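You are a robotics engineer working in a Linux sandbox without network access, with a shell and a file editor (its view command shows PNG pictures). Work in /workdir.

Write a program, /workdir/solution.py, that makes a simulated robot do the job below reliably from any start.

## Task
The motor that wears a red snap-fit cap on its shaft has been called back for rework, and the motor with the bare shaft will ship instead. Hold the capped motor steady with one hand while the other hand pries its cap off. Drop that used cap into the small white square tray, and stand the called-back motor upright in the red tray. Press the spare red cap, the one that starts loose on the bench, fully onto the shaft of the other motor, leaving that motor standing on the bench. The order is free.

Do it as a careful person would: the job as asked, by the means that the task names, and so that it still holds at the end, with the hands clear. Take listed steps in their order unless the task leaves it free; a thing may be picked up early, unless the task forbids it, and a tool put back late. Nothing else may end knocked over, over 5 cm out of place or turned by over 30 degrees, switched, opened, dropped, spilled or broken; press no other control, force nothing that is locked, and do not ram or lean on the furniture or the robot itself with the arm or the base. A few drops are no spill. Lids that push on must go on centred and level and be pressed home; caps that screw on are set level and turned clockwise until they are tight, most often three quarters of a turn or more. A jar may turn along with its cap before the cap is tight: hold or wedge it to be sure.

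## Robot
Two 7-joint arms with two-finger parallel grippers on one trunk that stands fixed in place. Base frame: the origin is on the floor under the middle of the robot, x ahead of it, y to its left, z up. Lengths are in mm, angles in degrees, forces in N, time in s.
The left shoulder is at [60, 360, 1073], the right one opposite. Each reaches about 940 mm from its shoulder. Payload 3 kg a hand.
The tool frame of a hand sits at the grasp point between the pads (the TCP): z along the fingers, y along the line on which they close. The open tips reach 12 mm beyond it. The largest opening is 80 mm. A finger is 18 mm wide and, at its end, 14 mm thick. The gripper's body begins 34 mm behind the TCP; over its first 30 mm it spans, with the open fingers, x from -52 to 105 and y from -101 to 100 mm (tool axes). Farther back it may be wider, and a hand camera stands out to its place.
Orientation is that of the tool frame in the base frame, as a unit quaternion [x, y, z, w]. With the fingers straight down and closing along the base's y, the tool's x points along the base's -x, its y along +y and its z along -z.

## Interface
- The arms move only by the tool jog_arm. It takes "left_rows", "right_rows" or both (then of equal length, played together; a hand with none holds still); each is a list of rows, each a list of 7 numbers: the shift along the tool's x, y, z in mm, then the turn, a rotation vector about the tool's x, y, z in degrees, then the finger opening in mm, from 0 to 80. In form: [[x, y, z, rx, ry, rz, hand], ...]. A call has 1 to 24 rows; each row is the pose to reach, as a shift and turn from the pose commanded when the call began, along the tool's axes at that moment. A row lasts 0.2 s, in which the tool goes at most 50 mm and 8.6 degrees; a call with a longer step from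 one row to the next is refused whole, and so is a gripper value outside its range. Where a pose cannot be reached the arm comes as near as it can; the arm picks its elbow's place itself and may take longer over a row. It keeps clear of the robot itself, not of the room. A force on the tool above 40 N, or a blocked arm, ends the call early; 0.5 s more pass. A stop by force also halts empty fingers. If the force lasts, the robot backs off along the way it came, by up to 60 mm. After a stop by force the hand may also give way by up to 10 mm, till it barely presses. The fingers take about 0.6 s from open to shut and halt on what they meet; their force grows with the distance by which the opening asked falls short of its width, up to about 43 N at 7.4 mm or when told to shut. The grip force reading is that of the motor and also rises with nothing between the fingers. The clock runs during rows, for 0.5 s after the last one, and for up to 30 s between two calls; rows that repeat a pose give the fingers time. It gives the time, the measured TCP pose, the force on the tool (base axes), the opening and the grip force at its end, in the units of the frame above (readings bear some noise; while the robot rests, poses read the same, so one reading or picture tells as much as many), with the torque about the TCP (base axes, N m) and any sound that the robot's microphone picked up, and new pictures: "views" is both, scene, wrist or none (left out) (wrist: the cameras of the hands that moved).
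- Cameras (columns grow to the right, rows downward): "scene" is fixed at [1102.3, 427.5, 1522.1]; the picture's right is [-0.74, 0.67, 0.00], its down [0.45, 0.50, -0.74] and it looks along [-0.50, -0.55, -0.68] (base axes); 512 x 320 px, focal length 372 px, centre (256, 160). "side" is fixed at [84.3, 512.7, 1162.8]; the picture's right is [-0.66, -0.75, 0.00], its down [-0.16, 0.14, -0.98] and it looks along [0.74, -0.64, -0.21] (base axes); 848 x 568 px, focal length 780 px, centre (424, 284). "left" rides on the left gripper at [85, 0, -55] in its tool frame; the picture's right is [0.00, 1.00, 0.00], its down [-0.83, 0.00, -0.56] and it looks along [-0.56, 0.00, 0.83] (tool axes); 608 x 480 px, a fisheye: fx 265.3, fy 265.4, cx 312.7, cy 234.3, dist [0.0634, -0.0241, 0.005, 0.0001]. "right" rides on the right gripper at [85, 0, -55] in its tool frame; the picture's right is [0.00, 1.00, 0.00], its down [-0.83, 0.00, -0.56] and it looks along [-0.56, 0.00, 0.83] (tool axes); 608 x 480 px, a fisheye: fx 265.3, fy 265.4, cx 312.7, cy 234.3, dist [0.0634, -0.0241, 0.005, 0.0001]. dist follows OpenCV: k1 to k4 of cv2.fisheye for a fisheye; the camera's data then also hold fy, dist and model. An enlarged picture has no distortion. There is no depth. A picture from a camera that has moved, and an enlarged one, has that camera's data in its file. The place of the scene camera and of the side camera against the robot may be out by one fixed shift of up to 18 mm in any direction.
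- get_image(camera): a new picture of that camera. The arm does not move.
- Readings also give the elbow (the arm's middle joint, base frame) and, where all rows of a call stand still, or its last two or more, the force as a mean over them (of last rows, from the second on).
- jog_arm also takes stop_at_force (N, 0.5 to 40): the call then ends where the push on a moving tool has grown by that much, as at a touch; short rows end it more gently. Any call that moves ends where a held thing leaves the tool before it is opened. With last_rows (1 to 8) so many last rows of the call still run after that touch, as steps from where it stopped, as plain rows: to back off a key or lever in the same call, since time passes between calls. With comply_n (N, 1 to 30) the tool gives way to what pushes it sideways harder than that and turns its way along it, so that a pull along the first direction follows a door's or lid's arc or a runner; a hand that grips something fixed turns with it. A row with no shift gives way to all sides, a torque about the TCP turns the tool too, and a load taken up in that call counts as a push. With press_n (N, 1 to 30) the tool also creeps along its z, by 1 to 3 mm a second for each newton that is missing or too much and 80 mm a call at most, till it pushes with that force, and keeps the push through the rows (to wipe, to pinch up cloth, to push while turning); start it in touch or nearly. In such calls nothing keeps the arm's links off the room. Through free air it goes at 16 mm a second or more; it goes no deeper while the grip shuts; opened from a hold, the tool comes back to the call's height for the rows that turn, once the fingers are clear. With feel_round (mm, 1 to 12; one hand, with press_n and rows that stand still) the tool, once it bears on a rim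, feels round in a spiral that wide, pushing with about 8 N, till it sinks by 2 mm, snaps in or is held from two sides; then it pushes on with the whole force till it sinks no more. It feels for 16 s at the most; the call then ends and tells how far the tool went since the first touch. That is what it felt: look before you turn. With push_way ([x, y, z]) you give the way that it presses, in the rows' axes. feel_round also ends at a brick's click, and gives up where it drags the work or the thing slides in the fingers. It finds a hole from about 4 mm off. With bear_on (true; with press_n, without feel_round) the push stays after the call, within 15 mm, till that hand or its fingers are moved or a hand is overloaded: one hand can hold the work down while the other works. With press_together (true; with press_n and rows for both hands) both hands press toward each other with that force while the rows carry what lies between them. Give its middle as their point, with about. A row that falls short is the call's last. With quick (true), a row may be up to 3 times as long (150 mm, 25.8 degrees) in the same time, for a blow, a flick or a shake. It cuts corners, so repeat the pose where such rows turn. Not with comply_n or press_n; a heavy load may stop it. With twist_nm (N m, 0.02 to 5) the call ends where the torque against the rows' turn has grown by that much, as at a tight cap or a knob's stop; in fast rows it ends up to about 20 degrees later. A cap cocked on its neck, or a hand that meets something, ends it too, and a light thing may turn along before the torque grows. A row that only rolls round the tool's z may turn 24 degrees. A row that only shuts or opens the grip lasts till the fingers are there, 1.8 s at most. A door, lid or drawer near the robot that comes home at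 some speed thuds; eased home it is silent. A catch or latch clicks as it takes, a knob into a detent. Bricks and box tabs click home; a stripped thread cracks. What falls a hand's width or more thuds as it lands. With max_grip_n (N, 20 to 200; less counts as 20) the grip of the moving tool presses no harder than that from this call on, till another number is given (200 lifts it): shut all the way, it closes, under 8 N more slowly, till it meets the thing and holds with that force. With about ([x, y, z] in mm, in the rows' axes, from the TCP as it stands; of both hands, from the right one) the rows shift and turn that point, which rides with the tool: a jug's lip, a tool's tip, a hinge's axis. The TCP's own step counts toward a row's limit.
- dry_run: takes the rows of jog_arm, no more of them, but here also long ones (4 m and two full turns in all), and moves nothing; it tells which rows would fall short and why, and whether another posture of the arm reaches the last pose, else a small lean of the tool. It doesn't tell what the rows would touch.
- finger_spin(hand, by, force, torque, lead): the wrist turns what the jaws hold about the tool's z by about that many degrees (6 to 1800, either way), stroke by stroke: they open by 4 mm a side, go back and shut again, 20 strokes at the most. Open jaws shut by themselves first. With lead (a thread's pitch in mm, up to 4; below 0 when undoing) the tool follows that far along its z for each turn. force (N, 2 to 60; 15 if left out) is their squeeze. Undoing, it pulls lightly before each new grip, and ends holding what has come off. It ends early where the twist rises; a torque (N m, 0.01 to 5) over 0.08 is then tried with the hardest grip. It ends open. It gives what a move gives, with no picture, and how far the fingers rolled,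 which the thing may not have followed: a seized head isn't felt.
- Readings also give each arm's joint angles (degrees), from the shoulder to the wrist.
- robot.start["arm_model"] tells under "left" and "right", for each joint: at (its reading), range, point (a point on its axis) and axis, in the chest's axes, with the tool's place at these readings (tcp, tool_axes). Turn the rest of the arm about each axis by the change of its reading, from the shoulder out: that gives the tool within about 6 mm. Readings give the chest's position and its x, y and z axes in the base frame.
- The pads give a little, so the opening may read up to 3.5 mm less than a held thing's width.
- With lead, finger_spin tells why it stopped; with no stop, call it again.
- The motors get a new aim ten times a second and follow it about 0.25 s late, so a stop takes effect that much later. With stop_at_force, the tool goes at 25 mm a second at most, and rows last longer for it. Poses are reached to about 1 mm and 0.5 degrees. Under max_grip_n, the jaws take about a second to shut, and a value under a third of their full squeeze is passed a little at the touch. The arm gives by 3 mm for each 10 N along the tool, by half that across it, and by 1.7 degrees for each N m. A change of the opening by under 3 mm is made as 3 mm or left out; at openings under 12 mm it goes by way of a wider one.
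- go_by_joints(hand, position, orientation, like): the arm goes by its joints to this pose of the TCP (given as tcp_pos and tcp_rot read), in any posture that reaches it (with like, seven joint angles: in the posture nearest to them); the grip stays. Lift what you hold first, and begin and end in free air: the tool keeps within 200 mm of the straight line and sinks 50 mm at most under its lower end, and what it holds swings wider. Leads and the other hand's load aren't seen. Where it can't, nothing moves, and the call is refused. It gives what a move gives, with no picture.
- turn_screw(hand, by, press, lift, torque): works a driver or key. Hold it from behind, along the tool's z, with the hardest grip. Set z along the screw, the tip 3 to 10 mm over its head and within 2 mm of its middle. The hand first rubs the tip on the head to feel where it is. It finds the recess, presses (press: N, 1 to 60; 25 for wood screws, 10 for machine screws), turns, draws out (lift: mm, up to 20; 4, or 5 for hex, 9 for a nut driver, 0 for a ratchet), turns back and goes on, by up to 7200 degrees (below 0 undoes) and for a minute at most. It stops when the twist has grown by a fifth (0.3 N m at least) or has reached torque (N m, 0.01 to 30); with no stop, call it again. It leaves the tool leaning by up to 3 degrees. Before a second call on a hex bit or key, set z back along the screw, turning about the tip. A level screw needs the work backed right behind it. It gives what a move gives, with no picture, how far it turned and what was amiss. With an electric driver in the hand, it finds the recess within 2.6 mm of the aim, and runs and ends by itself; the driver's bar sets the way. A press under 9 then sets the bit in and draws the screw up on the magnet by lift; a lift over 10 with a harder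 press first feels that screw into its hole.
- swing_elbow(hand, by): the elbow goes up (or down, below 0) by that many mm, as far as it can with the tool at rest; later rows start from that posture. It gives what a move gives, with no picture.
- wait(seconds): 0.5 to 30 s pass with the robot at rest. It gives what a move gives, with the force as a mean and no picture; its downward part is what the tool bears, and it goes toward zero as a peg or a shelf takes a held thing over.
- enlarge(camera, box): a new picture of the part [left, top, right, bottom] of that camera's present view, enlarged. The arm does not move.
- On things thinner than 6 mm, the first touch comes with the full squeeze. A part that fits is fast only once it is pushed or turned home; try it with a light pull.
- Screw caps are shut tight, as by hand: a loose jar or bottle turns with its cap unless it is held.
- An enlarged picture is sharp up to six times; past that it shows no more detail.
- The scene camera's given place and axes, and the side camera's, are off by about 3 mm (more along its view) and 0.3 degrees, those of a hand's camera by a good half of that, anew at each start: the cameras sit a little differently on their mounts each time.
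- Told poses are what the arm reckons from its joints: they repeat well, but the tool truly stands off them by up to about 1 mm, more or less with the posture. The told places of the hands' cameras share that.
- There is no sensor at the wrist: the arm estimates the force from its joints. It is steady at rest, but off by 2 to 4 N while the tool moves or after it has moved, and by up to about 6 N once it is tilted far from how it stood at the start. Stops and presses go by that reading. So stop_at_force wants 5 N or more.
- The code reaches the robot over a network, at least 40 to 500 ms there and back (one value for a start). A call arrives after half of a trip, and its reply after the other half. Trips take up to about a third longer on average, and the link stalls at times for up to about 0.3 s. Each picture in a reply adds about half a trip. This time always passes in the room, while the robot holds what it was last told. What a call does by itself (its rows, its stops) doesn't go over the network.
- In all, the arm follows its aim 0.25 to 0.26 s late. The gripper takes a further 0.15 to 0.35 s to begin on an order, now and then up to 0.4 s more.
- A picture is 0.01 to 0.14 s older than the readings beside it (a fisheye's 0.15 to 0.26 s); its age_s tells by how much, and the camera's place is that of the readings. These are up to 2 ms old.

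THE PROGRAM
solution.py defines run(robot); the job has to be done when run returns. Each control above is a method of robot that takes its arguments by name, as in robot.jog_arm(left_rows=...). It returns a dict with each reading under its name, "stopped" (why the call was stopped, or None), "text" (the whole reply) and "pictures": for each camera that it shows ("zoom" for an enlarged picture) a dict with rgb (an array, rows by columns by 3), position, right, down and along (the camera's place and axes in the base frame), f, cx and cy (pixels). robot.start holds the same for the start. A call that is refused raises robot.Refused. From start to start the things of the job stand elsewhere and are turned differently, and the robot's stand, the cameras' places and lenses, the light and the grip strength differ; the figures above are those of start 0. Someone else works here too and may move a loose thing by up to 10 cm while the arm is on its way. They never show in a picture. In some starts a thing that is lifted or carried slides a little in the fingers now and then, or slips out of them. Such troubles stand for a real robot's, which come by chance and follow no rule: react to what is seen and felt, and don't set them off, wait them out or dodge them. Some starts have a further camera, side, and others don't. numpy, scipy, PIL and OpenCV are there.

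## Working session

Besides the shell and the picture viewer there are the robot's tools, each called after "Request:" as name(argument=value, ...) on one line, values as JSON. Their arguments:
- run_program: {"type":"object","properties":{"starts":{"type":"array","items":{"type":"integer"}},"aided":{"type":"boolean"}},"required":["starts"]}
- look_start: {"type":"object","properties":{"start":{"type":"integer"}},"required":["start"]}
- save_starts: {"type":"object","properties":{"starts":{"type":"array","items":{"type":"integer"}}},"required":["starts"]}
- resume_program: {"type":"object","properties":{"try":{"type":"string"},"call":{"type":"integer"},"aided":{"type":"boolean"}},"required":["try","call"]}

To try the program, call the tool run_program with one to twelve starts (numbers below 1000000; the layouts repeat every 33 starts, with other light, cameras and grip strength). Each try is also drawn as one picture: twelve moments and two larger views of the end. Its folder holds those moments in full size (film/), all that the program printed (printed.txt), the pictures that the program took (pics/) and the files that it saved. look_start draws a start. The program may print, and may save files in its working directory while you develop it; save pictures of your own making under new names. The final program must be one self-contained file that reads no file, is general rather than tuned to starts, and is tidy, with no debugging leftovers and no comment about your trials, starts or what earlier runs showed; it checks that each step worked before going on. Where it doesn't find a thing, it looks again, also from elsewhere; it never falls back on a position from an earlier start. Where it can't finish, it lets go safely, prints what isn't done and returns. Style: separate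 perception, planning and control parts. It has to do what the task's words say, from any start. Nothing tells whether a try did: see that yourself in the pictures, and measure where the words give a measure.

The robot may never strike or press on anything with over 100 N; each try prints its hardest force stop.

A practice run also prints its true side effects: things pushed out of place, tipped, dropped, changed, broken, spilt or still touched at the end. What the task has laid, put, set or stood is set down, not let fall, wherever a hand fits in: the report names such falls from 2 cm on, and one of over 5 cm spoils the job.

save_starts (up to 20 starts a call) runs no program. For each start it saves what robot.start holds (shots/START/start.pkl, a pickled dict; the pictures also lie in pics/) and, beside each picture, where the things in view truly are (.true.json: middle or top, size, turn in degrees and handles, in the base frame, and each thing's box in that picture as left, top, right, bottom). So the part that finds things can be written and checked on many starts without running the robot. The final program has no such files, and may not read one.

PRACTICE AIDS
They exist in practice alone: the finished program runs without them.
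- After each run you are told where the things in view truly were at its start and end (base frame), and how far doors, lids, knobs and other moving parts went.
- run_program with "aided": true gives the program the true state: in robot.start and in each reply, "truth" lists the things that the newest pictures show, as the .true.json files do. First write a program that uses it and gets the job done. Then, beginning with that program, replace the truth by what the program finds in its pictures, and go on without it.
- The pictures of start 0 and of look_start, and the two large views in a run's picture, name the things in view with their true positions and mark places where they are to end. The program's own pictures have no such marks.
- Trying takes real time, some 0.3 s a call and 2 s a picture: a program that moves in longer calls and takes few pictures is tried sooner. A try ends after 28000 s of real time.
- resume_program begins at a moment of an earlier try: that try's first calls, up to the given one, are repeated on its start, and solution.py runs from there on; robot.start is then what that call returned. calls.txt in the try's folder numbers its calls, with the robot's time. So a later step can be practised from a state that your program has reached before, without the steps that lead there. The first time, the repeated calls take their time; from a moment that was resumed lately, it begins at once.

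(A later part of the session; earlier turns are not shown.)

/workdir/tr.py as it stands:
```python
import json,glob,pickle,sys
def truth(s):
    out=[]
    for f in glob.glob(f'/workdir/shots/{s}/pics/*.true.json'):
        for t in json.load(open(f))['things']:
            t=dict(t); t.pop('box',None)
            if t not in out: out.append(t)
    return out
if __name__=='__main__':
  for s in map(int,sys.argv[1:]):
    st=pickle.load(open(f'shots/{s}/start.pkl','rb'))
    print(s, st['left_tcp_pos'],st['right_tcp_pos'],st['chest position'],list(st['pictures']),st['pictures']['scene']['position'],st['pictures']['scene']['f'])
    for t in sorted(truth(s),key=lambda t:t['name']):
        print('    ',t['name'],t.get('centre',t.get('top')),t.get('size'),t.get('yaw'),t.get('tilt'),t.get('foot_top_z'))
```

View /workdir/pics/m.png

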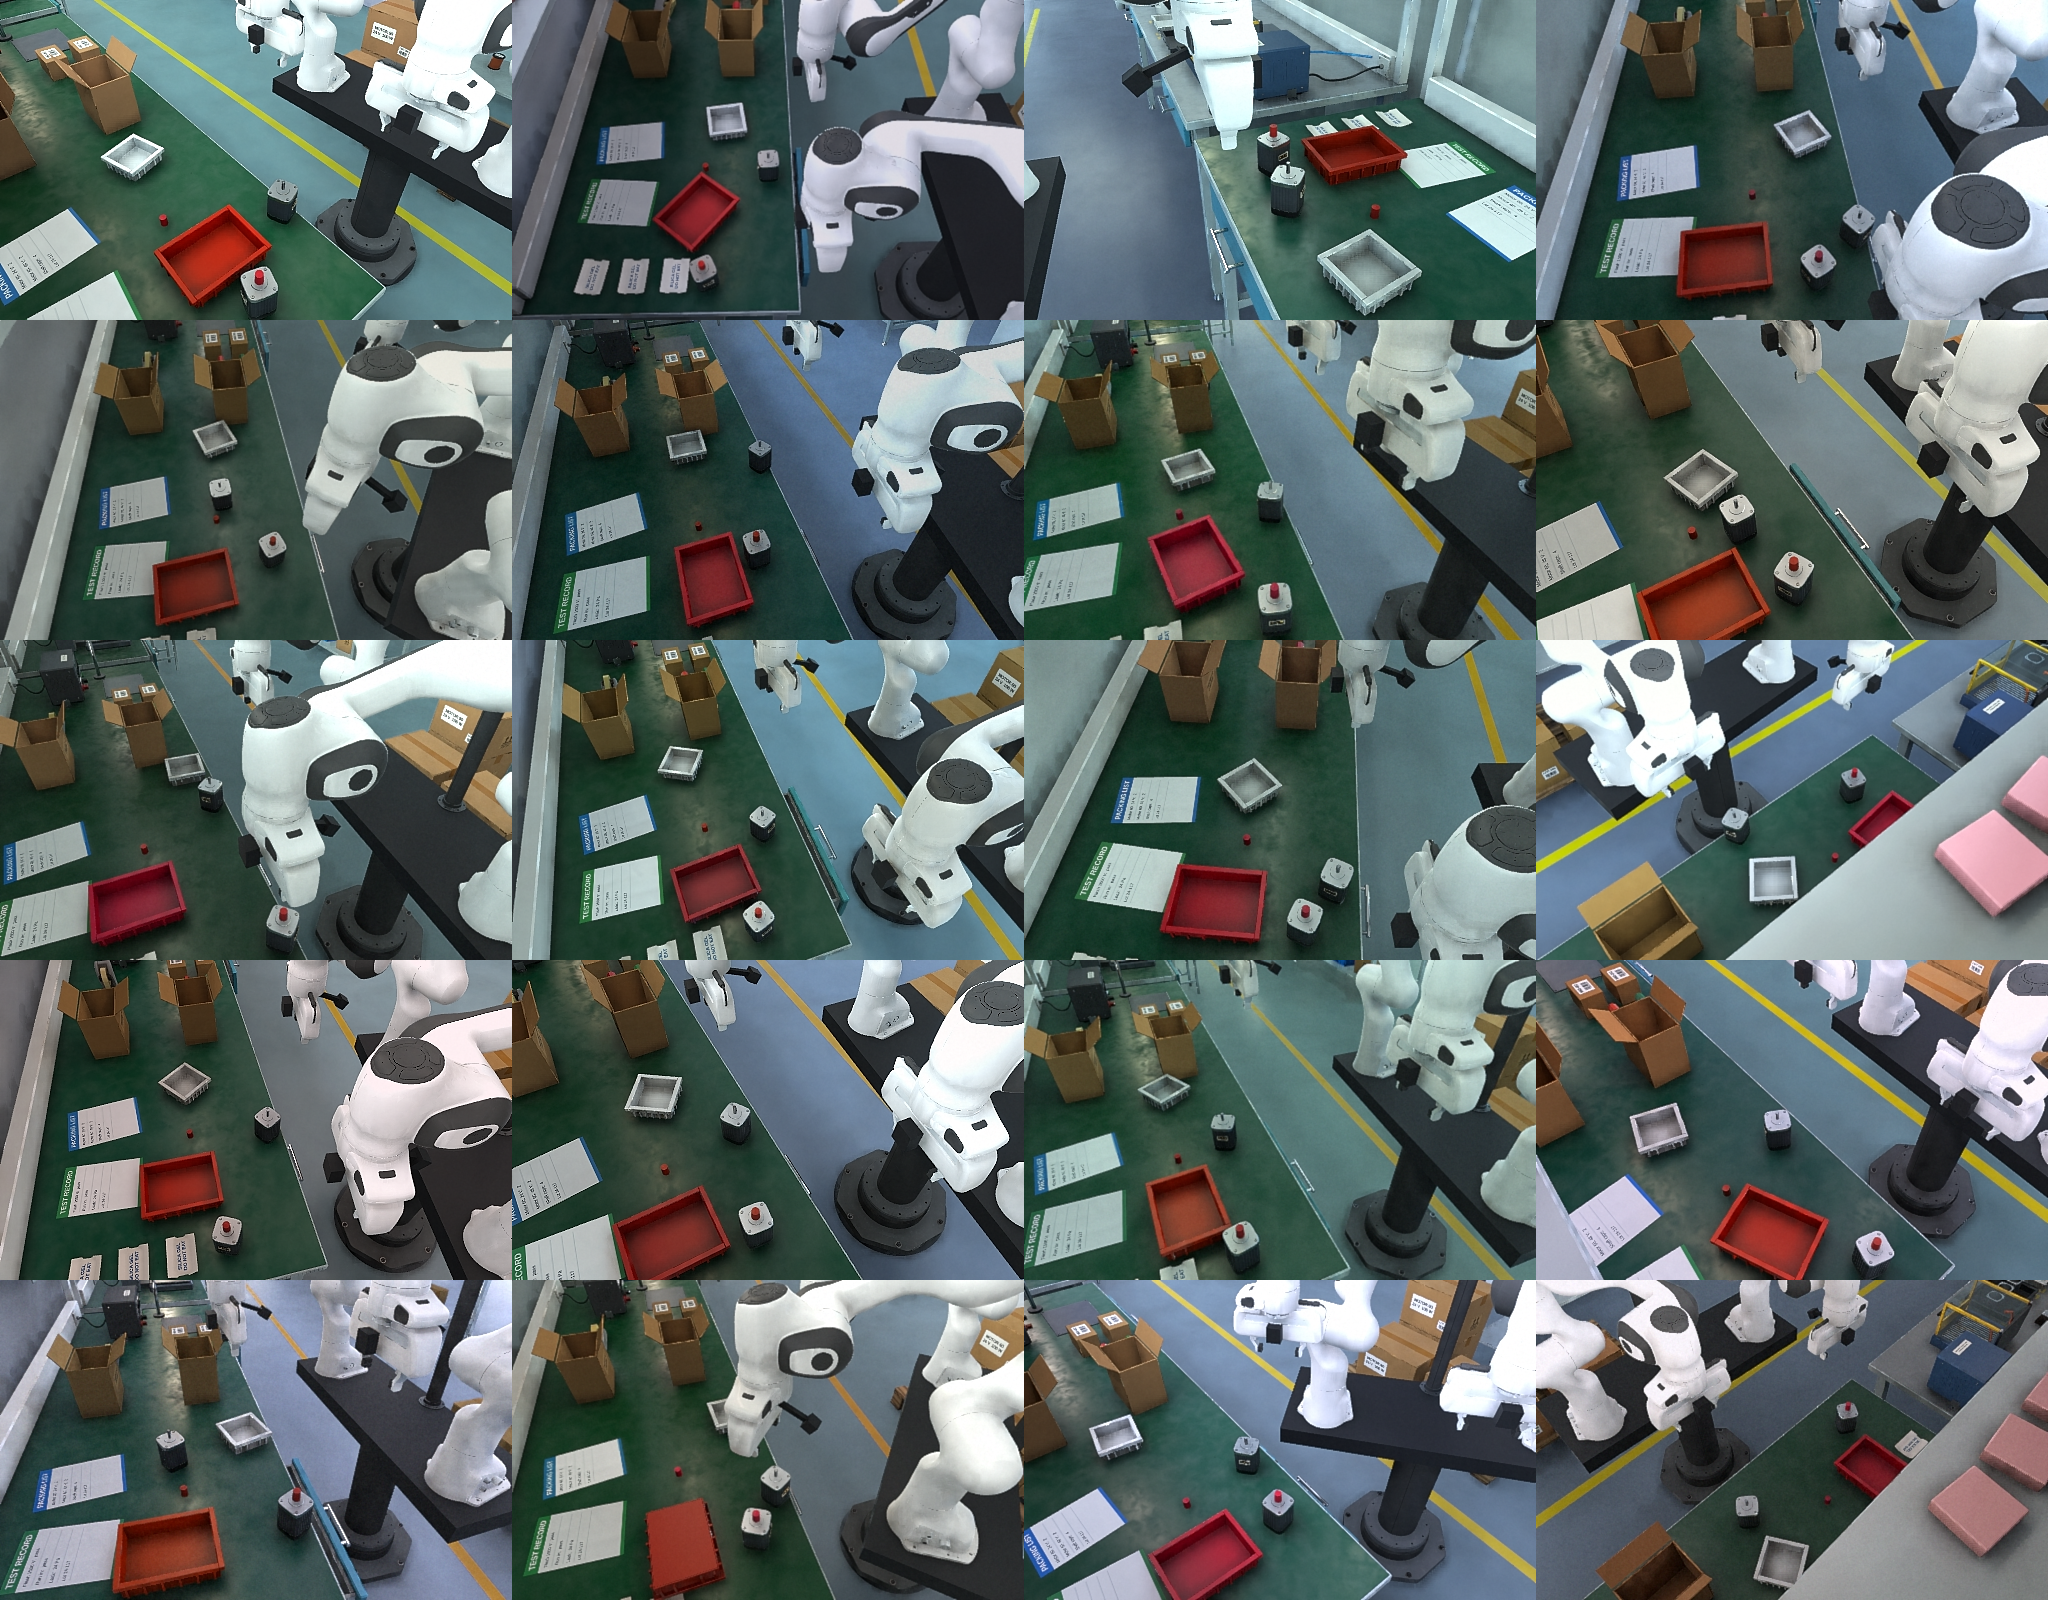

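Request:
look_start(start=17)

```text
t: 0.0
left_tcp_pos: [425.9, 512.9, 1052.6]
left_tcp_rot: [-0.001, 1.0, 0.001, 0.0]
left_wrist_force: [0.0, 0.0, 0.0]
left_wrist_torque: [0.0, 0.0, 0.0]
left_gripper_width: 80.2
left_finger_force: 0.0
left_joint angles: [-20.8, -25.3, -1.8, 147.4, -1.0, 57.8, -21.8]
left_elbow: [1.9, 340.9, 1394.0]
right_tcp_pos: [476.3, 93.0, 1054.7]
right_tcp_rot: [0.0, 1.0, 0.0, 0.0]
right_wrist_force: [0.0, 0.0, 0.0]
right_wrist_torque: [0.0, 0.0, 0.0]
right_gripper_width: 80.2
right_finger_force: 0.0
right_joint angles: [42.4, 12.3, 5.4, 104.9, -1.3, 62.8, 48.3]
right_elbow: [164.1, -254.8, 1364.0]
chest position: [0.0, 0.1, 1073.1]
chest axes: [[1.0, 0.0003, 0.0], [-0.0003, 1.0, 0.0], [0.0, 0.0, 1.0]]
pictures: runs/002_start17/pics/000_scene.png, runs/002_start17/pics/000_right.png, runs/002_start17/pics/000_left.png, runs/002_start17/pics/000_side.png
```

Request:
save_starts(starts=[20,21,22,23,24,25,26,27,28,29,30,31,32,33,34,35,50,83,38,41])

```text
shots/20: start.pkl, pics/000_scene.true.json, pics/000_right.true.json, pics/000_left.true.json, pics/000_side.true.json
shots/21: start.pkl, pics/000_scene.true.json, pics/000_right.true.json, pics/000_left.true.json, pics/000_side.true.json
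shots/22: start.pkl, pics/000_scene.true.json, pics/000_right.true.json, pics/000_left.true.json, pics/000_side.true.json
shots/23: start.pkl, pics/000_scene.true.json, pics/000_right.true.json, pics/000_left.true.json, pics/000_side.true.json
shots/24: start.pkl, pics/000_scene.true.json, pics/000_right.true.json, pics/000_left.true.json, pics/000_side.true.json
shots/25: start.pkl, pics/000_scene.true.json, pics/000_right.true.json, pics/000_left.true.json, pics/000_side.true.json
shots/26: start.pkl, pics/000_scene.true.json, pics/000_right.true.json, pics/000_left.true.json, pics/000_side.true.json
shots/27: start.pkl, pics/000_scene.true.json, pics/000_right.true.json, pics/000_left.true.json, pics/000_side.true.json
shots/28: start.pkl, pics/000_scene.true.json, pics/000_right.true.json, pics/000_left.true.json, pics/000_side.true.json
shots/29: start.pkl, pics/000_scene.true.json, pics/000_right.true.json, pics/000_left.true.json, pics/000_side.true.json
shots/30: start.pkl, pics/000_scene.true.json, pics/000_right.true.json, pics/000_left.true.json, pics/000_side.true.json
shots/31: start.pkl, pics/000_scene.true.json, pics/000_right.true.json, pics/000_left.true.json, pics/000_side.true.json
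shots/32: start.pkl, pics/000_scene.true.json, pics/000_right.true.json, pics/000_left.true.json, pics/000_side.true.json
shots/33: start.pkl, pics/000_scene.true.json, pics/000_right.true.json, pics/000_left.true.json, pics/000_side.true.json
shots/34: start.pkl, pics/000_scene.true.json, pics/000_right.true.json, pics/000_left.true.json, pics/000_side.true.json
shots/35: start.pkl, pics/000_scene.true.json, pics/000_right.true.json, pics/000_left.true.json, pics/000_side.true.json
shots/50: start.pkl, pics/000_scene.true.json, pics/000_right.true.json, pics/000_left.true.json, pics/000_side.true.json
shots/83: start.pkl, pics/000_scene.true.json, pics/000_right.true.json, pics/000_left.true.json, pics/000_side.true.json
shots/38: start.pkl, pics/000_scene.true.json, pics/000_right.true.json, pics/000_left.true.json, pics/000_side.true.json
shots/41: start.pkl, pics/000_scene.true.json, pics/000_right.true.json, pics/000_left.true.json, pics/000_side.true.json
```

```bash
cd /workdir; python3 tr.py $(seq 20 35) 50 83 38 41 | grep -v -e flap -e blow -e sachet -e 'motor shaft' -e drawer
python3 -c "
from PIL import Image
W=Image.new('RGB',(512*4,320*5))
for i,s in enumerate(list(range(20,36))+[50,83,38,41]):
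    W.paste(Image.open(f'shots/{s}/pics/000_scene.png'),(512*(i%4),320*(i//4)))
W.save('pics/m.png')"
```

```text
20 [594.5, 167.5, 1159.2] [478.9, -251.2, 1154.8] [0.0, -0.2, 1073.0] ['scene', 'right', 'left', 'side'] [ 116.  -638.4 1419.7] 383.0
     finished motor [751.0, 237.0, 842.0] [60.0, 62.0, 84.0] 63.0 0 [800.0, 884.0]
     finished motor [649.0, -244.0, 842.0] [60.0, 62.0, 84.0] -24.0 0 [800.0, 884.0]
     red rework tray [890.0, 46.0, 804.0] [176.0, 126.0] 177.0 None None
     shaft cap [752.0, 237.0, 904.0] [17.0, 17.0, 25.0] 63.0 0 [892.0, 917.0]
     white counting cup [604.0, -406.0, 820.0] [120.0, 120.0, 40.0] -101.0 0 [800.0, 840.0]
21 [417.6, 467.3, 1066.5] [557.3, 105.2, 1088.4] [0.1, -0.1, 1072.8] ['scene', 'right', 'left', 'side'] [ 354.3 1141.5 1587.3] 357.3
     finished motor [385.0, 818.0, 840.0] [60.0, 62.0, 84.0] 43.0 0 [798.0, 882.0]
     finished motor [338.0, 643.0, 840.0] [60.0, 62.0, 84.0] -35.0 0 [798.0, 882.0]
     red rework tray [541.0, 796.0, 802.0] [176.0, 126.0] -130.0 None None
     red rework tray [541.0, 796.0, 821.0] [200.0, 150.0, 45.0] -130.0 0 [798.0, 843.0]
     shaft cap [386.0, 817.0, 902.0] [17.0, 17.0, 25.0] 43.0 0 [890.0, 915.0]
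     shaft cap [645.0, 655.0, 811.0] [17.0, 17.0, 25.0] 140.0 0 [798.0, 823.0]
     white counting cup [730.0, 408.0, 818.0] [120.0, 120.0, 40.0] -91.0 0 [798.0, 838.0]
22 [628.4, 258.4, 1071.4] [560.1, -305.8, 1146.3] [0.0, -0.3, 1072.8] ['scene', 'right', 'left', 'side'] [ 865.7  598.  1506. ] 411.9
     finished motor [787.0, 162.0, 851.0] [60.0, 62.0, 84.0] -11.0 0 [809.0, 893.0]
     finished motor [647.0, -191.0, 851.0] [60.0, 62.0, 84.0] 172.0 0 [809.0, 893.0]
     red rework tray [908.0, -11.0, 813.0] [176.0, 126.0] 73.0 None None
     shaft cap [787.0, 161.0, 913.0] [17.0, 17.0, 25.0] -11.0 0 [901.0, 926.0]
     white counting cup [833.0, -271.0, 829.0] [120.0, 120.0, 40.0] 61.0 0 [809.0, 849.0]
23 [505.4, 219.0, 1114.6] [594.7, -242.4, 1063.7] [0.1, 0.0, 1073.0] ['scene', 'right', 'left', 'side'] [ 487.9  746.9 1827. ] 439.6
     finished motor [838.0, 193.0, 835.0] [60.0, 62.0, 84.0] -18.0 0 [793.0, 877.0]
     finished motor [645.0, 51.0, 835.0] [60.0, 62.0, 84.0] 63.0 0 [793.0, 877.0]
     red rework tray [901.0, 8.0, 797.0] [176.0, 126.0] 31.0 None None
     shaft cap [838.0, 192.0, 897.0] [17.0, 17.0, 25.0] -18.0 0 [885.0, 910.0]
     shaft cap [852.0, -142.0, 806.0] [17.0, 17.0, 25.0] 87.0 0 [793.0, 818.0]
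     white counting cup [826.0, -405.0, 813.0] [120.0, 120.0, 40.0] 70.0 0 [793.0, 833.0]
24 [635.6, 260.9, 1118.9] [603.0, -280.5, 1140.5] [0.2, -0.0, 1073.0] ['scene', 'right', 'left', 'side'] [1072.6 -965.9 1680.8] 439.6
     finished motor [713.0, 123.0, 851.0] [60.0, 62.0, 84.0] 33.0 0 [809.0, 893.0]
     finished motor [626.0, -167.0, 851.0] [60.0, 62.0, 84.0] -117.0 0 [809.0, 893.0]
     red rework tray [900.0, 55.0, 813.0] [176.0, 126.0] -167.0 None None
     red rework tray [900.0, 55.0, 831.0] [200.0, 150.0, 45.0] -167.0 0 [809.0, 854.0]
     shaft cap [713.0, 122.0, 913.0] [17.0, 17.0, 25.0] 33.0 0 [900.0, 925.0]
     shaft cap [854.0, -139.0, 821.0] [17.0, 17.0, 25.0] 89.0 0 [809.0, 834.0]
     white counting cup [698.0, -363.0, 829.0] [120.0, 120.0, 40.0] -155.0 0 [809.0, 849.0]
25 [530.7, 275.8, 1054.5] [654.1, -225.5, 1044.1] [-0.1, 0.0, 1073.1] ['scene', 'right', 'left', 'side'] [ 838.8  515.3 1577.5] 342.7
     finished motor [756.0, 216.0, 834.0] [60.0, 62.0, 84.0] -28.0 0 [792.0, 876.0]
     finished motor [687.0, -1.0, 834.0] [60.0, 62.0, 84.0] -81.0 0 [792.0, 876.0]
     red rework tray [897.0, 84.0, 796.0] [176.0, 126.0] 178.0 None None
     shaft cap [756.0, 215.0, 896.0] [17.0, 17.0, 25.0] -28.0 0 [884.0, 909.0]
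     shaft cap [852.0, -85.0, 805.0] [17.0, 17.0, 25.0] 88.0 0 [792.0, 817.0]
     shipping carton [748.0, -572.0, 875.0] [168.0, 118.0, 165.0] -92.0 0 [792.0, 957.0]
     white counting cup [663.0, -321.0, 812.0] [120.0, 120.0, 40.0] 33.0 0 [792.0, 832.0]
26 [635.4, 267.0, 1134.8] [621.0, -223.8, 1143.9] [-0.1, -0.0, 1073.1] ['scene', 'right', 'left', 'side'] [ 807.9  512.4 1562.6] 321.1
     finished motor [729.0, 201.0, 836.0] [60.0, 62.0, 84.0] -83.0 0 [794.0, 878.0]
     finished motor [625.0, -72.0, 836.0] [60.0, 62.0, 84.0] -78.0 0 [794.0, 878.0]
     red rework tray [894.0, 54.0, 798.0] [176.0, 126.0] -10.0 None None
     shaft cap [728.0, 201.0, 898.0] [17.0, 17.0, 25.0] -83.0 0 [885.0, 910.0]
     shaft cap [847.0, -141.0, 806.0] [17.0, 17.0, 25.0] 87.0 0 [794.0, 819.0]
     white counting cup [732.0, -431.0, 814.0] [120.0, 120.0, 40.0] 16.0 0 [794.0, 834.0]
27 [491.9, 333.2, 1119.7] [673.9, -155.6, 1068.8] [0.0, 0.1, 1073.0] ['scene', 'right', 'left', 'side'] [ 608.6  553.8 1671.2] 367.9
     finished motor [685.0, 296.0, 833.0] [60.0, 62.0, 84.0] -34.0 0 [791.0, 875.0]
     finished motor [705.0, 0.0, 833.0] [60.0, 62.0, 84.0] -147.0 0 [791.0, 875.0]
     red rework tray [888.0, 173.0, 795.0] [176.0, 126.0] -176.0 None None
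     shaft cap [685.0, 295.0, 895.0] [17.0, 17.0, 25.0] -34.0 0 [882.0, 907.0]
     shaft cap [882.0, -10.0, 803.0] [17.0, 17.0, 25.0] 96.0 0 [791.0, 816.0]
     shipping carton [844.0, -507.0, 873.0] [168.0, 118.0, 165.0] -84.0 0 [791.0, 956.0]
     white counting cup [942.0, -120.0, 811.0] [120.0, 120.0, 40.0] -164.0 0 [791.0, 831.0]
28 [476.1, -93.5, 1058.7] [409.5, -473.5, 1140.3] [-0.2, -0.0, 1072.9] ['scene', 'right', 'left', 'side'] [ 509.4   40.8 1627.7] 439.6
     finished motor [573.0, -391.0, 849.0] [60.0, 62.0, 84.0] 64.0 0 [807.0, 891.0]
     finished motor [410.0, -444.0, 849.0] [60.0, 62.0, 84.0] 154.0 0 [807.0, 891.0]
     red rework tray [713.0, -564.0, 811.0] [176.0, 126.0] 125.0 None None
     red rework tray [713.0, -564.0, 829.0] [200.0, 150.0, 45.0] 125.0 0 [807.0, 852.0]
     shaft cap [574.0, -391.0, 911.0] [17.0, 17.0, 25.0] 64.0 0 [898.0, 923.0]
     shaft cap [552.0, -644.0, 819.0] [17.0, 17.0, 25.0] 47.0 0 [807.0, 832.0]
     white counting cup [454.0, -707.0, 827.0] [120.0, 120.0, 40.0] 144.0 0 [807.0, 847.0]
29 [491.1, 440.2, 1065.3] [405.0, -67.9, 1085.4] [0.2, 0.0, 1072.9] ['scene', 'right', 'left', 'side'] [1164.9  242.3 1641.5] 404.8
     finished motor [782.0, 399.0, 842.0] [60.0, 62.0, 84.0] -80.0 0 [800.0, 884.0]
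     finished motor [715.0, 88.0, 842.0] [60.0, 62.0, 84.0] -81.0 0 [800.0, 884.0]
     red rework tray [890.0, 268.0, 804.0] [176.0, 126.0] -174.0 None None
     shaft cap [781.0, 399.0, 904.0] [17.0, 17.0, 25.0] -80.0 0 [891.0, 916.0]
     white counting cup [778.0, -34.0, 820.0] [120.0, 120.0, 40.0] 2.0 0 [800.0, 840.0]
30 [496.0, 182.0, 1124.1] [480.8, -303.7, 1054.0] [-0.0, 0.0, 1073.0] ['scene', 'right', 'left', 'side'] [ 680.3  416.7 1586.5] 292.3
     finished motor [741.0, 150.0, 844.0] [60.0, 62.0, 84.0] 102.0 0 [802.0, 886.0]
     finished motor [642.0, -204.0, 844.0] [60.0, 62.0, 84.0] 99.0 0 [802.0, 886.0]
     red rework tray [796.0, -28.0, 806.0] [176.0, 126.0] -9.0 None None
     shaft cap [742.0, 150.0, 906.0] [17.0, 17.0, 25.0] 102.0 0 [893.0, 918.0]
     shaft cap [838.0, -206.0, 814.0] [17.0, 17.0, 25.0] 85.0 0 [802.0, 827.0]
     white counting cup [598.0, -501.0, 822.0] [120.0, 120.0, 40.0] -90.0 0 [802.0, 842.0]
31 [640.2, 166.2, 1087.8] [593.5, -362.1, 1056.5] [-0.1, -0.1, 1073.1] ['scene', 'right', 'left', 'side'] [ 953.6 -741.2 1414.8] 377.4
     finished motor [729.0, 86.0, 846.0] [60.0, 62.0, 84.0] 113.0 0 [804.0, 888.0]
     finished motor [730.0, -117.0, 846.0] [60.0, 62.0, 84.0] 135.0 0 [804.0, 888.0]
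     red rework tray [894.0, 42.0, 808.0] [176.0, 126.0] 179.0 None None
     red rework tray [894.0, 42.0, 826.0] [200.0, 150.0, 45.0] 179.0 0 [804.0, 849.0]
     shaft cap [730.0, 86.0, 908.0] [17.0, 17.0, 25.0] 113.0 0 [895.0, 920.0]
     shaft cap [851.0, -127.0, 816.0] [17.0, 17.0, 25.0] 89.0 0 [804.0, 829.0]
     shipping carton [751.0, -615.0, 886.0] [168.0, 118.0, 165.0] -91.0 0 [804.0, 969.0]
     white counting cup [694.0, -329.0, 824.0] [120.0, 120.0, 40.0] 15.0 0 [804.0, 844.0]
32 [371.9, 641.1, 1060.4] [633.2, -290.8, 1071.9] [0.1, 0.1, 1073.0] ['scene', 'right', 'left', 'side'] [ 550.4  380.1 2036.6] 370.4
     finished motor [832.0, 266.0, 848.0] [60.0, 62.0, 84.0] -98.0 0 [806.0, 890.0]
     finished motor [809.0, -210.0, 848.0] [60.0, 62.0, 84.0] 155.0 0 [806.0, 890.0]
     red rework tray [774.0, 39.0, 810.0] [176.0, 126.0] -100.0 None None
     red rework tray [774.0, 39.0, 828.0] [200.0, 150.0, 45.0] -100.0 0 [806.0, 851.0]
     shaft cap [831.0, 266.0, 910.0] [17.0, 17.0, 25.0] -98.0 0 [897.0, 922.0]
     shaft cap [926.0, -121.0, 818.0] [17.0, 17.0, 25.0] 92.0 0 [806.0, 831.0]
     shipping carton [851.0, -614.0, 888.0] [168.0, 118.0, 165.0] -88.0 0 [806.0, 971.0]
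     white counting cup [899.0, -415.0, 826.0] [120.0, 120.0, 40.0] -139.0 0 [806.0, 846.0]
33 [564.8, 222.1, 1080.2] [544.6, -218.5, 1097.1] [0.1, 0.1, 1073.1] ['scene', 'right', 'left', 'side'] [1117.7  294.5 1611.8] 361.1
     finished motor [855.0, 176.0, 841.0] [60.0, 62.0, 84.0] -110.0 0 [799.0, 883.0]
     finished motor [657.0, 44.0, 841.0] [60.0, 62.0, 84.0] 20.0 0 [799.0, 883.0]
     red rework tray [858.0, 37.0, 803.0] [176.0, 126.0] 178.0 None None
     red rework tray [858.0, 37.0, 821.0] [200.0, 150.0, 45.0] 178.0 0 [799.0, 844.0]
     shaft cap [854.0, 176.0, 903.0] [17.0, 17.0, 25.0] -110.0 0 [890.0, 915.0]
     white counting cup [832.0, -357.0, 819.0] [120.0, 120.0, 40.0] 105.0 0 [799.0, 839.0]
34 [587.7, 271.1, 1078.5] [571.2, -245.7, 1101.4] [-0.0, 0.1, 1073.0] ['scene', 'right', 'left', 'side'] [ 968.7  392.5 1646.7] 350.3
     finished motor [879.0, 169.0, 847.0] [60.0, 62.0, 84.0] 22.0 0 [805.0, 889.0]
     finished motor [693.0, -154.0, 847.0] [60.0, 62.0, 84.0] -89.0 0 [805.0, 889.0]
     red rework tray [904.0, -24.0, 809.0] [176.0, 126.0] 48.0 None None
     shaft cap [879.0, 168.0, 909.0] [17.0, 17.0, 25.0] 22.0 0 [897.0, 922.0]
     shaft cap [884.0, -185.0, 818.0] [17.0, 17.0, 25.0] 87.0 0 [805.0, 830.0]
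     white counting cup [816.0, -354.0, 825.0] [120.0, 120.0, 40.0] -175.0 0 [805.0, 845.0]
35 [473.7, 241.8, 1129.4] [645.8, -134.8, 1155.4] [-0.1, 0.0, 1073.1] ['scene', 'right', 'left', 'side'] [1017.6  331.8 1620.8] 408.1
     finished motor [675.0, 180.0, 844.0] [60.0, 62.0, 84.0] -153.0 0 [802.0, 886.0]
     finished motor [663.0, 36.0, 844.0] [60.0, 62.0, 84.0] -125.0 0 [802.0, 886.0]
     red rework tray [862.0, 157.0, 806.0] [176.0, 126.0] 4.0 None None
     shaft cap [674.0, 180.0, 906.0] [17.0, 17.0, 25.0] -153.0 0 [893.0, 918.0]
     shaft cap [821.0, -38.0, 814.0] [17.0, 17.0, 25.0] 95.0 0 [802.0, 827.0]
     white counting cup [731.0, -182.0, 822.0] [120.0, 120.0, 40.0] -73.0 0 [802.0, 842.0]
50 [343.1, 429.2, 1146.2] [484.0, 34.3, 1088.3] [-0.1, 0.1, 1072.9] ['scene', 'right', 'left', 'side'] [ 202.9  838.7 1645.5] 347.9
     finished motor [400.0, 610.0, 842.0] [60.0, 62.0, 84.0] 105.0 0 [800.0, 884.0]
     finished motor [410.0, 485.0, 842.0] [60.0, 62.0, 84.0] 76.0 0 [800.0, 884.0]
     red rework tray [544.0, 704.0, 842.0] [176.0, 126.0] 134.0 None None
     shaft cap [401.0, 611.0, 904.0] [17.0, 17.0, 25.0] 105.0 0 [892.0, 917.0]
     white counting cup [662.0, 278.0, 820.0] [120.0, 120.0, 40.0] -44.0 0 [800.0, 840.0]
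83 [413.7, 482.2, 1140.0] [405.8, 61.8, 1077.4] [-0.0, 0.1, 1073.0] ['scene', 'right', 'left', 'side'] [ 522.9  949.2 1583.9] 322.1
     finished motor [399.0, 611.0, 842.0] [60.0, 62.0, 84.0] 105.0 0 [800.0, 884.0]
     finished motor [410.0, 485.0, 842.0] [60.0, 62.0, 84.0] 76.0 0 [800.0, 884.0]
     red rework tray [543.0, 704.0, 842.0] [176.0, 126.0] 134.0 None None
     red rework tray [543.0, 704.0, 824.0] [200.0, 150.0, 45.0] 134.0 179 [800.0, 848.0]
     shaft cap [400.0, 611.0, 904.0] [17.0, 17.0, 25.0] 105.0 0 [892.0, 917.0]
     shaft cap [681.0, 533.0, 813.0] [17.0, 17.0, 25.0] 133.0 0 [800.0, 825.0]
     white counting cup [661.0, 279.0, 820.0] [120.0, 120.0, 40.0] -44.0 0 [800.0, 840.0]
38 [550.6, 188.5, 1092.3] [607.8, -246.9, 1087.3] [0.1, 0.1, 1072.9] ['scene', 'right', 'left', 'side'] [ 902.9 -693.2 1591.9] 311.2
     finished motor [723.0, 90.0, 835.0] [60.0, 62.0, 84.0] -171.0 0 [793.0, 877.0]
     finished motor [647.0, -245.0, 835.0] [60.0, 62.0, 84.0] -145.0 0 [793.0, 877.0]
     red rework tray [841.0, 131.0, 797.0] [176.0, 126.0] -83.0 None None
     red rework tray [841.0, 131.0, 815.0] [200.0, 150.0, 45.0] -83.0 0 [793.0, 838.0]
     shaft cap [723.0, 91.0, 897.0] [17.0, 17.0, 25.0] -171.0 0 [884.0, 909.0]
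     shaft cap [864.0, -36.0, 805.0] [17.0, 17.0, 25.0] 96.0 0 [793.0, 818.0]
     shipping carton [828.0, -533.0, 875.0] [168.0, 118.0, 165.0] -84.0 0 [793.0, 958.0]
     white counting cup [879.0, -369.0, 813.0] [120.0, 120.0, 40.0] -174.0 0 [793.0, 833.0]
41 [638.0, 190.0, 1154.6] [598.4, -256.8, 1156.2] [-0.2, -0.1, 1072.9] ['scene', 'right', 'left', 'side'] [ 798.5  495.8 1676.1] 350.7
     finished motor [589.0, 261.0, 846.0] [60.0, 62.0, 84.0] 46.0 0 [804.0, 888.0]
     finished motor [605.0, -223.0, 846.0] [60.0, 62.0, 84.0] -45.0 0 [804.0, 888.0]
     red rework tray [867.0, 61.0, 808.0] [176.0, 126.0] -180.0 None None
     red rework tray [867.0, 61.0, 827.0] [200.0, 150.0, 45.0] -180.0 0 [804.0, 849.0]
     shaft cap [590.0, 260.0, 908.0] [17.0, 17.0, 25.0] 46.0 0 [896.0, 921.0]
     shaft cap [828.0, -110.0, 817.0] [17.0, 17.0, 25.0] 90.0 0 [804.0, 829.0]
     white counting cup [643.0, -416.0, 824.0] [120.0, 120.0, 40.0] 86.0 0 [804.0, 844.0]
```

View /workdir/pics/m.png

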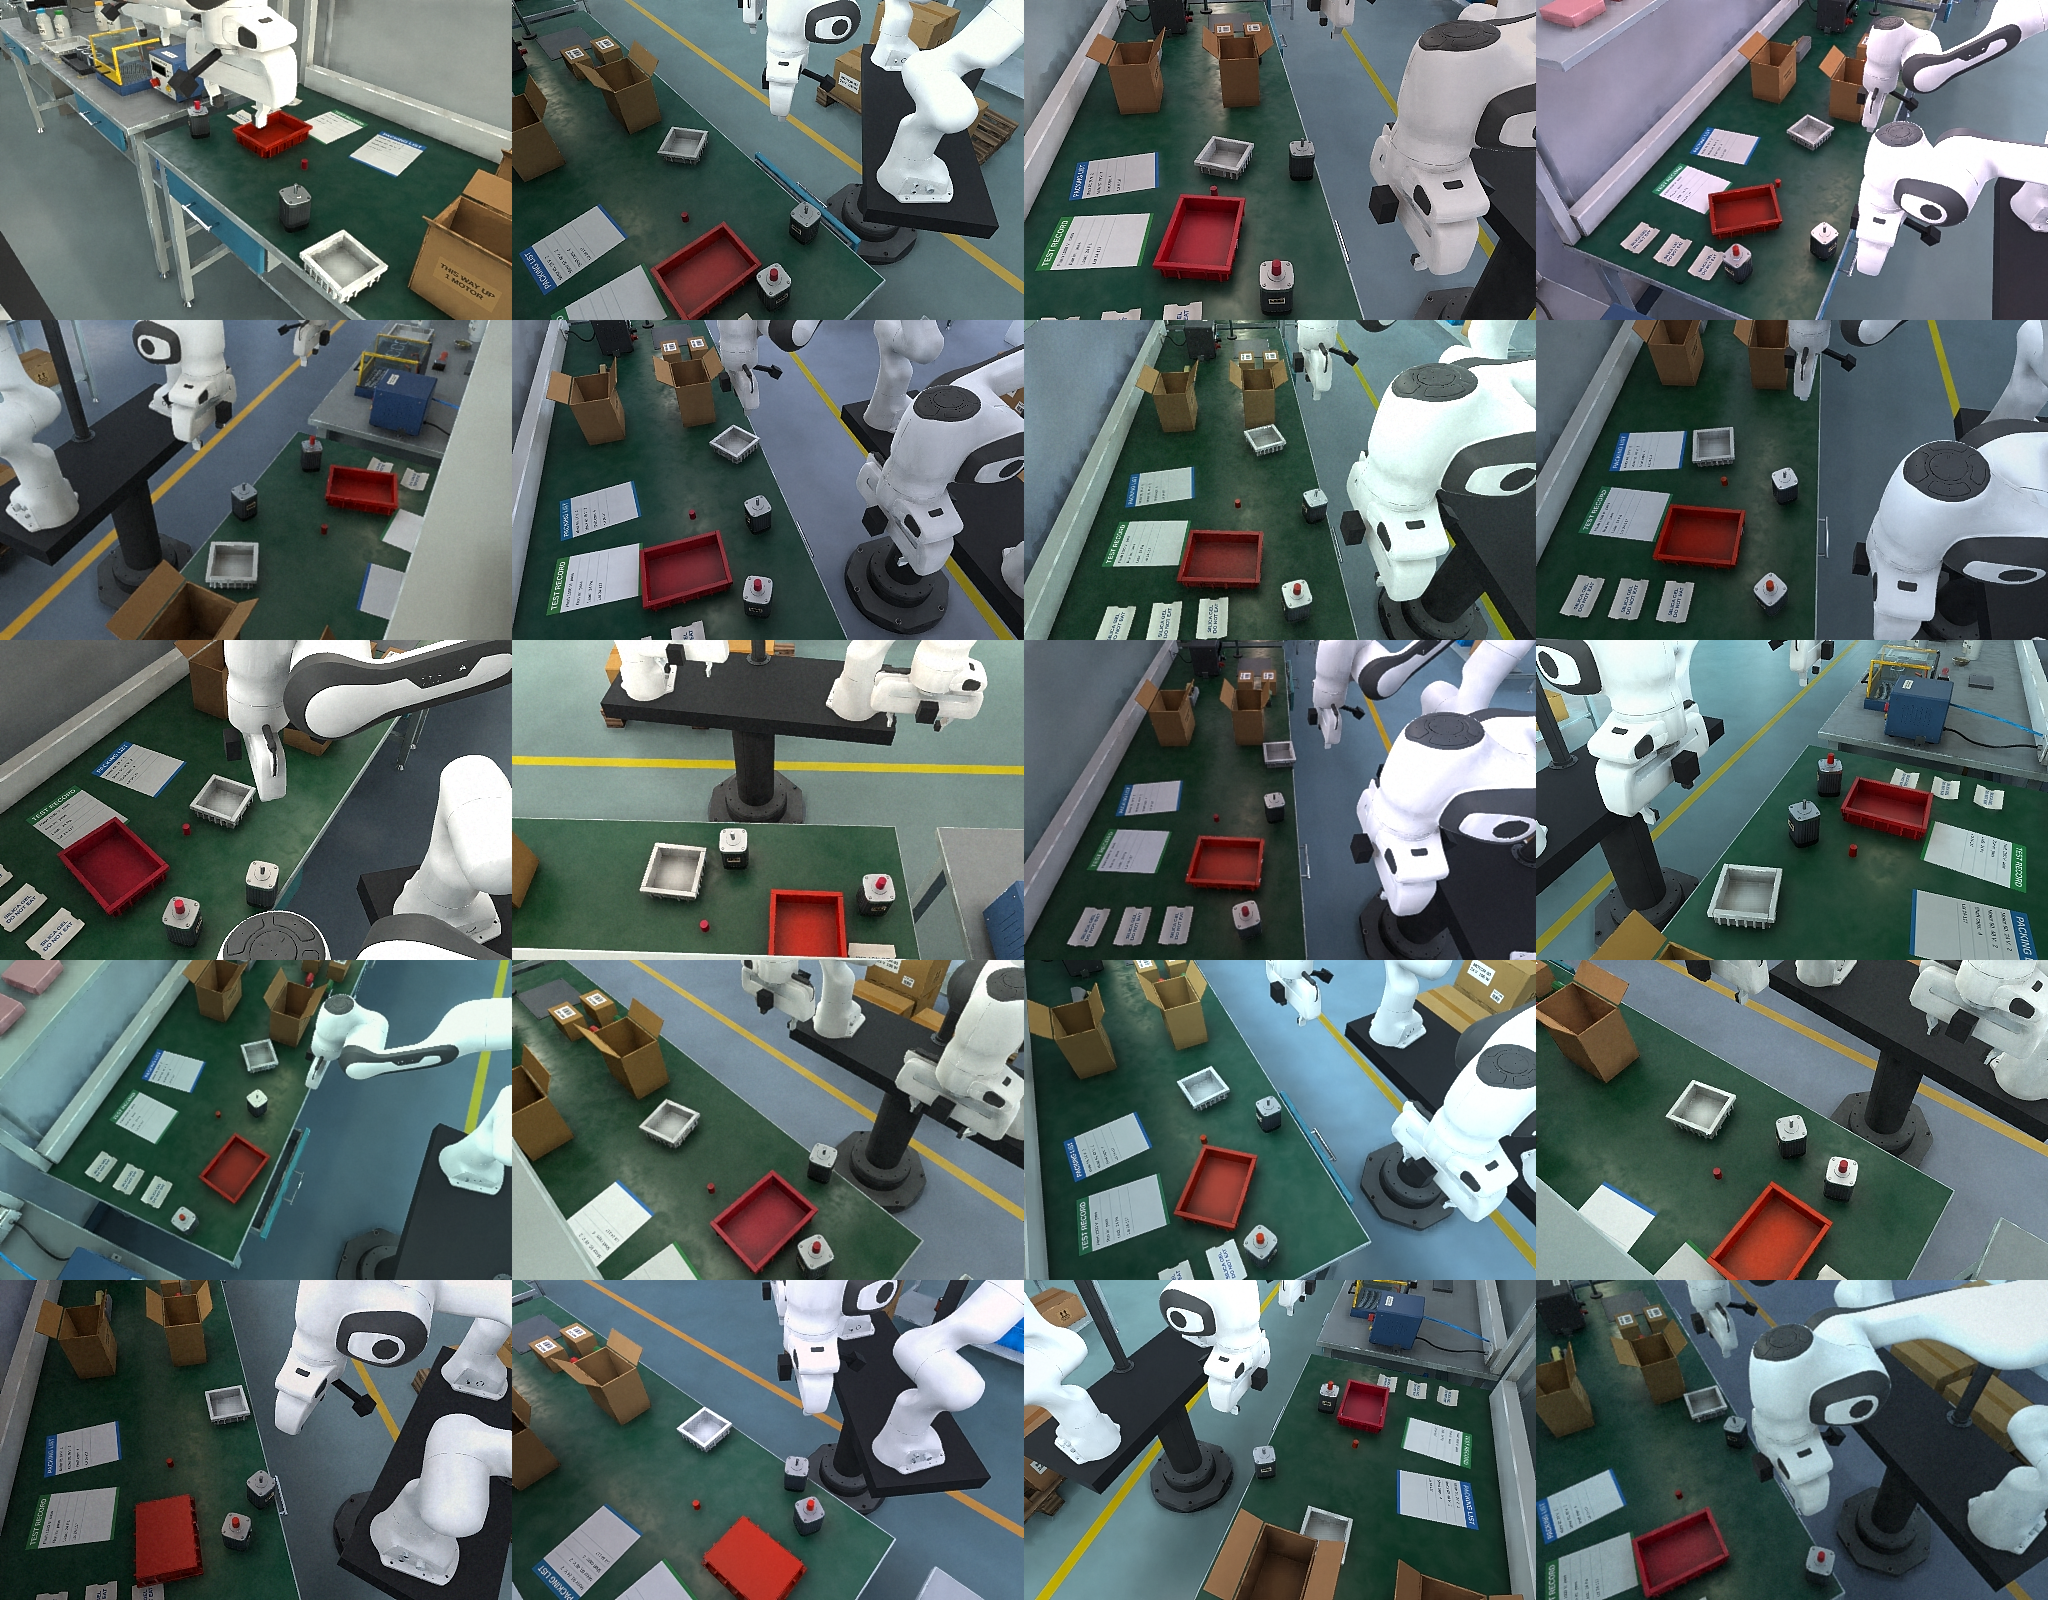

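View /workdir/runs/002_start17/pics/000_side.png

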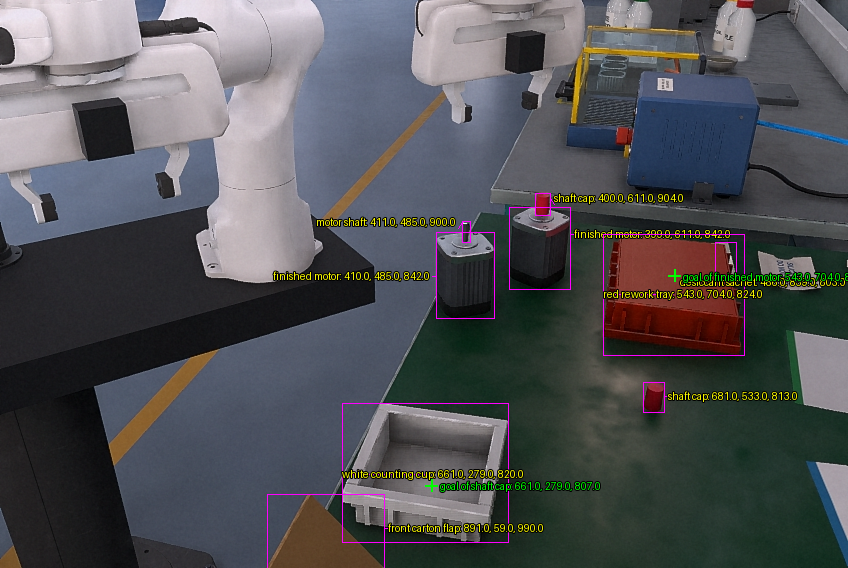

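```bash
mkdir -p /workdir/dev; cd /workdir; cat > dev/base0.py <<'E'
import numpy as np, pickle, time
from scipy.spatial.transform import Rotation as Rot
def tool_rot(az, tilt, flip=False):
    """fingers lean from straight down by tilt toward azimuth az; camera on the low/back side unless flip"""
    R = Rot.from_euler('z', az, degrees=True).as_matrix() @ Rot.from_euler('y', -tilt, degrees=True).as_matrix() @ np.diag([-1.,1,-1])
    return R @ np.diag([-1.,-1,1]) if flip else R
class X:
    def __init__(s, robot):
        s.r=robot; s.last=robot.start; s.g={h:min(80,robot.start[h+'_gripper_width']) for h in('left','right')}; s.pics=[]
    def pose(s,h):
        return np.array(s.last[h+'_tcp_pos']), Rot.from_quat(s.last[h+'_tcp_rot']).as_matrix()
    def upd(s,r):
        s.last={**s.last,**r}; return r
    def move(s,h,p,R=None,g=None,step=40,**kw):
        if g is not None: s.g[h]=g
        for _ in range(10):
            p0,R0=s.pose(h)
            if R is None: R=R0
            d=R0.T@(np.array(p)-p0); w=Rot.from_matrix(R0.T@R).as_rotvec(degrees=True)
            n=int(max(np.linalg.norm(d)/step,np.linalg.norm(w)/8))+1
            rows=[[*(d*k/n),*(w*k/n),s.g[h]] for k in range(1,min(n,24)+1)]
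            r=s.upd(s.r.jog_arm(**{h+'_rows':[[float(v) for v in q] for q in rows]},**kw))
            if r['stopped']: print('STOP',r['stopped']); break
            if n<=24: break
        p1,R1=s.pose(h)
        print(h,'t',r['t'],'at',p1,'err',np.round(p1-p,1),round(Rot.from_matrix(R1.T@R).magnitude()*57.3,2),'F',r[h+'_wrist_force'],'w',r[h+'_gripper_width'],r[h+'_joint angles'])
        return r
    def grip(s,h,g,**kw):
        s.g[h]=g
        r=s.upd(s.r.jog_arm(**{h+'_rows':[[0,0,0,0,0,0,g]]*3},**kw))
        print(h,'grip',r[h+'_gripper_width'],r[h+'_finger_force'],r[h+'_wrist_force'],r['stopped']); return r
    def pic(s,c):
        r=s.r.get_image(camera=c); p=r['pictures'][c]; s.keep(c,p,r); return p
    def keep(s,c,p,r):
        s.pics.append(dict(cam=c,pic=p,left=s.pose('left'),right=s.pose('right'),truth=r.get('truth'),q={h:s.last[h+'_joint angles'] for h in ('left','right')}))
    def zoom(s,c,box):
        r=s.r.enlarge(camera=c,box=[int(b) for b in box]); p=r['pictures']['zoom']; s.keep(c+'_zoom',p,r); return r
    def zoom_at(s,c,pic,P,half):
        u,v=project(pic,np.array([P],float))[0]
        try: return s.zoom(c,[u-half,v-half,u+half,v+half])
        except s.r.Refused as e: print('refused',e)
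    def save(s): pickle.dump(s.pics,open('pics.pkl','wb'))
def project(c,P):
    d=P-c['position']; x=d@c['right']; y=d@c['down']; z=d@c['along']
    if c.get('model')=='fisheye':
        r=np.hypot(x,y)+1e-9; t=np.arctan2(r,z); k=c['dist']
        td=t*(1+k[0]*t**2+k[1]*t**4+k[2]*t**6+k[3]*t**8)
        return np.stack([c['cx']+c['f']*td*x/r,c['cy']+c['fy']*td*y/r],-1)
    return np.stack([c['cx']+c['f']*x/z,c['cy']+c.get('fy',c['f'])*y/z],-1)
E
cat > dev/e1.py <<'E'
def run(robot):
    import os,sys; print(os.getcwd(), sys.version)
    x=X(robot); P=robot.start['pictures']
    print(robot.start.get('truth'))
    r=x.zoom_at('side',P['side'],[657,44,870],70); print(r['text']); print({k:(v if k!='rgb' else v.shape) for k,v in r['pictures']['zoom'].items()}); print(list(r))
    x.zoom_at('side',P['side'],[855,176,870],70)
    r=robot.dry_run(left_rows=[[-200,0,100,0,0,0,80],[-400,0,100,0,0,0,80],[0,-300,0,0,0,0,80]]); print({k:v for k,v in r.items() if k!='truth'})
    r=x.move('left',[657,44,960],tool_rot(-20,0)); print(r['text'])
    p=x.pic('left')
    r=x.zoom_at('left',p,[657,44,885],90); print(r['text']); print({k:(v if k!='rgb' else v.shape) for k,v in r['pictures']['zoom'].items()})
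    x.move('left',[700,176,1000],tool_rot(-10,20))
    x.move('left',[800,176,960],tool_rot(-10,20))
    p=x.pic('left'); x.zoom_at('left',p,[855,176,870],80)
    x.move('left',[600,300,1080],tool_rot(0,0))
    x.move('right',[780,-170,900],tool_rot(15,15))
    p=x.pic('right'); print(x.pics[-1]['truth'])
    for t in x.pics[-1]['truth']:
        if t['name']=='shaft cap' and t['centre'][2]<850: x.zoom_at('right',p,t['centre'],40)
    x.save()
E
cat dev/base0.py dev/e1.py > solution.py
```

```text
(no output)
```

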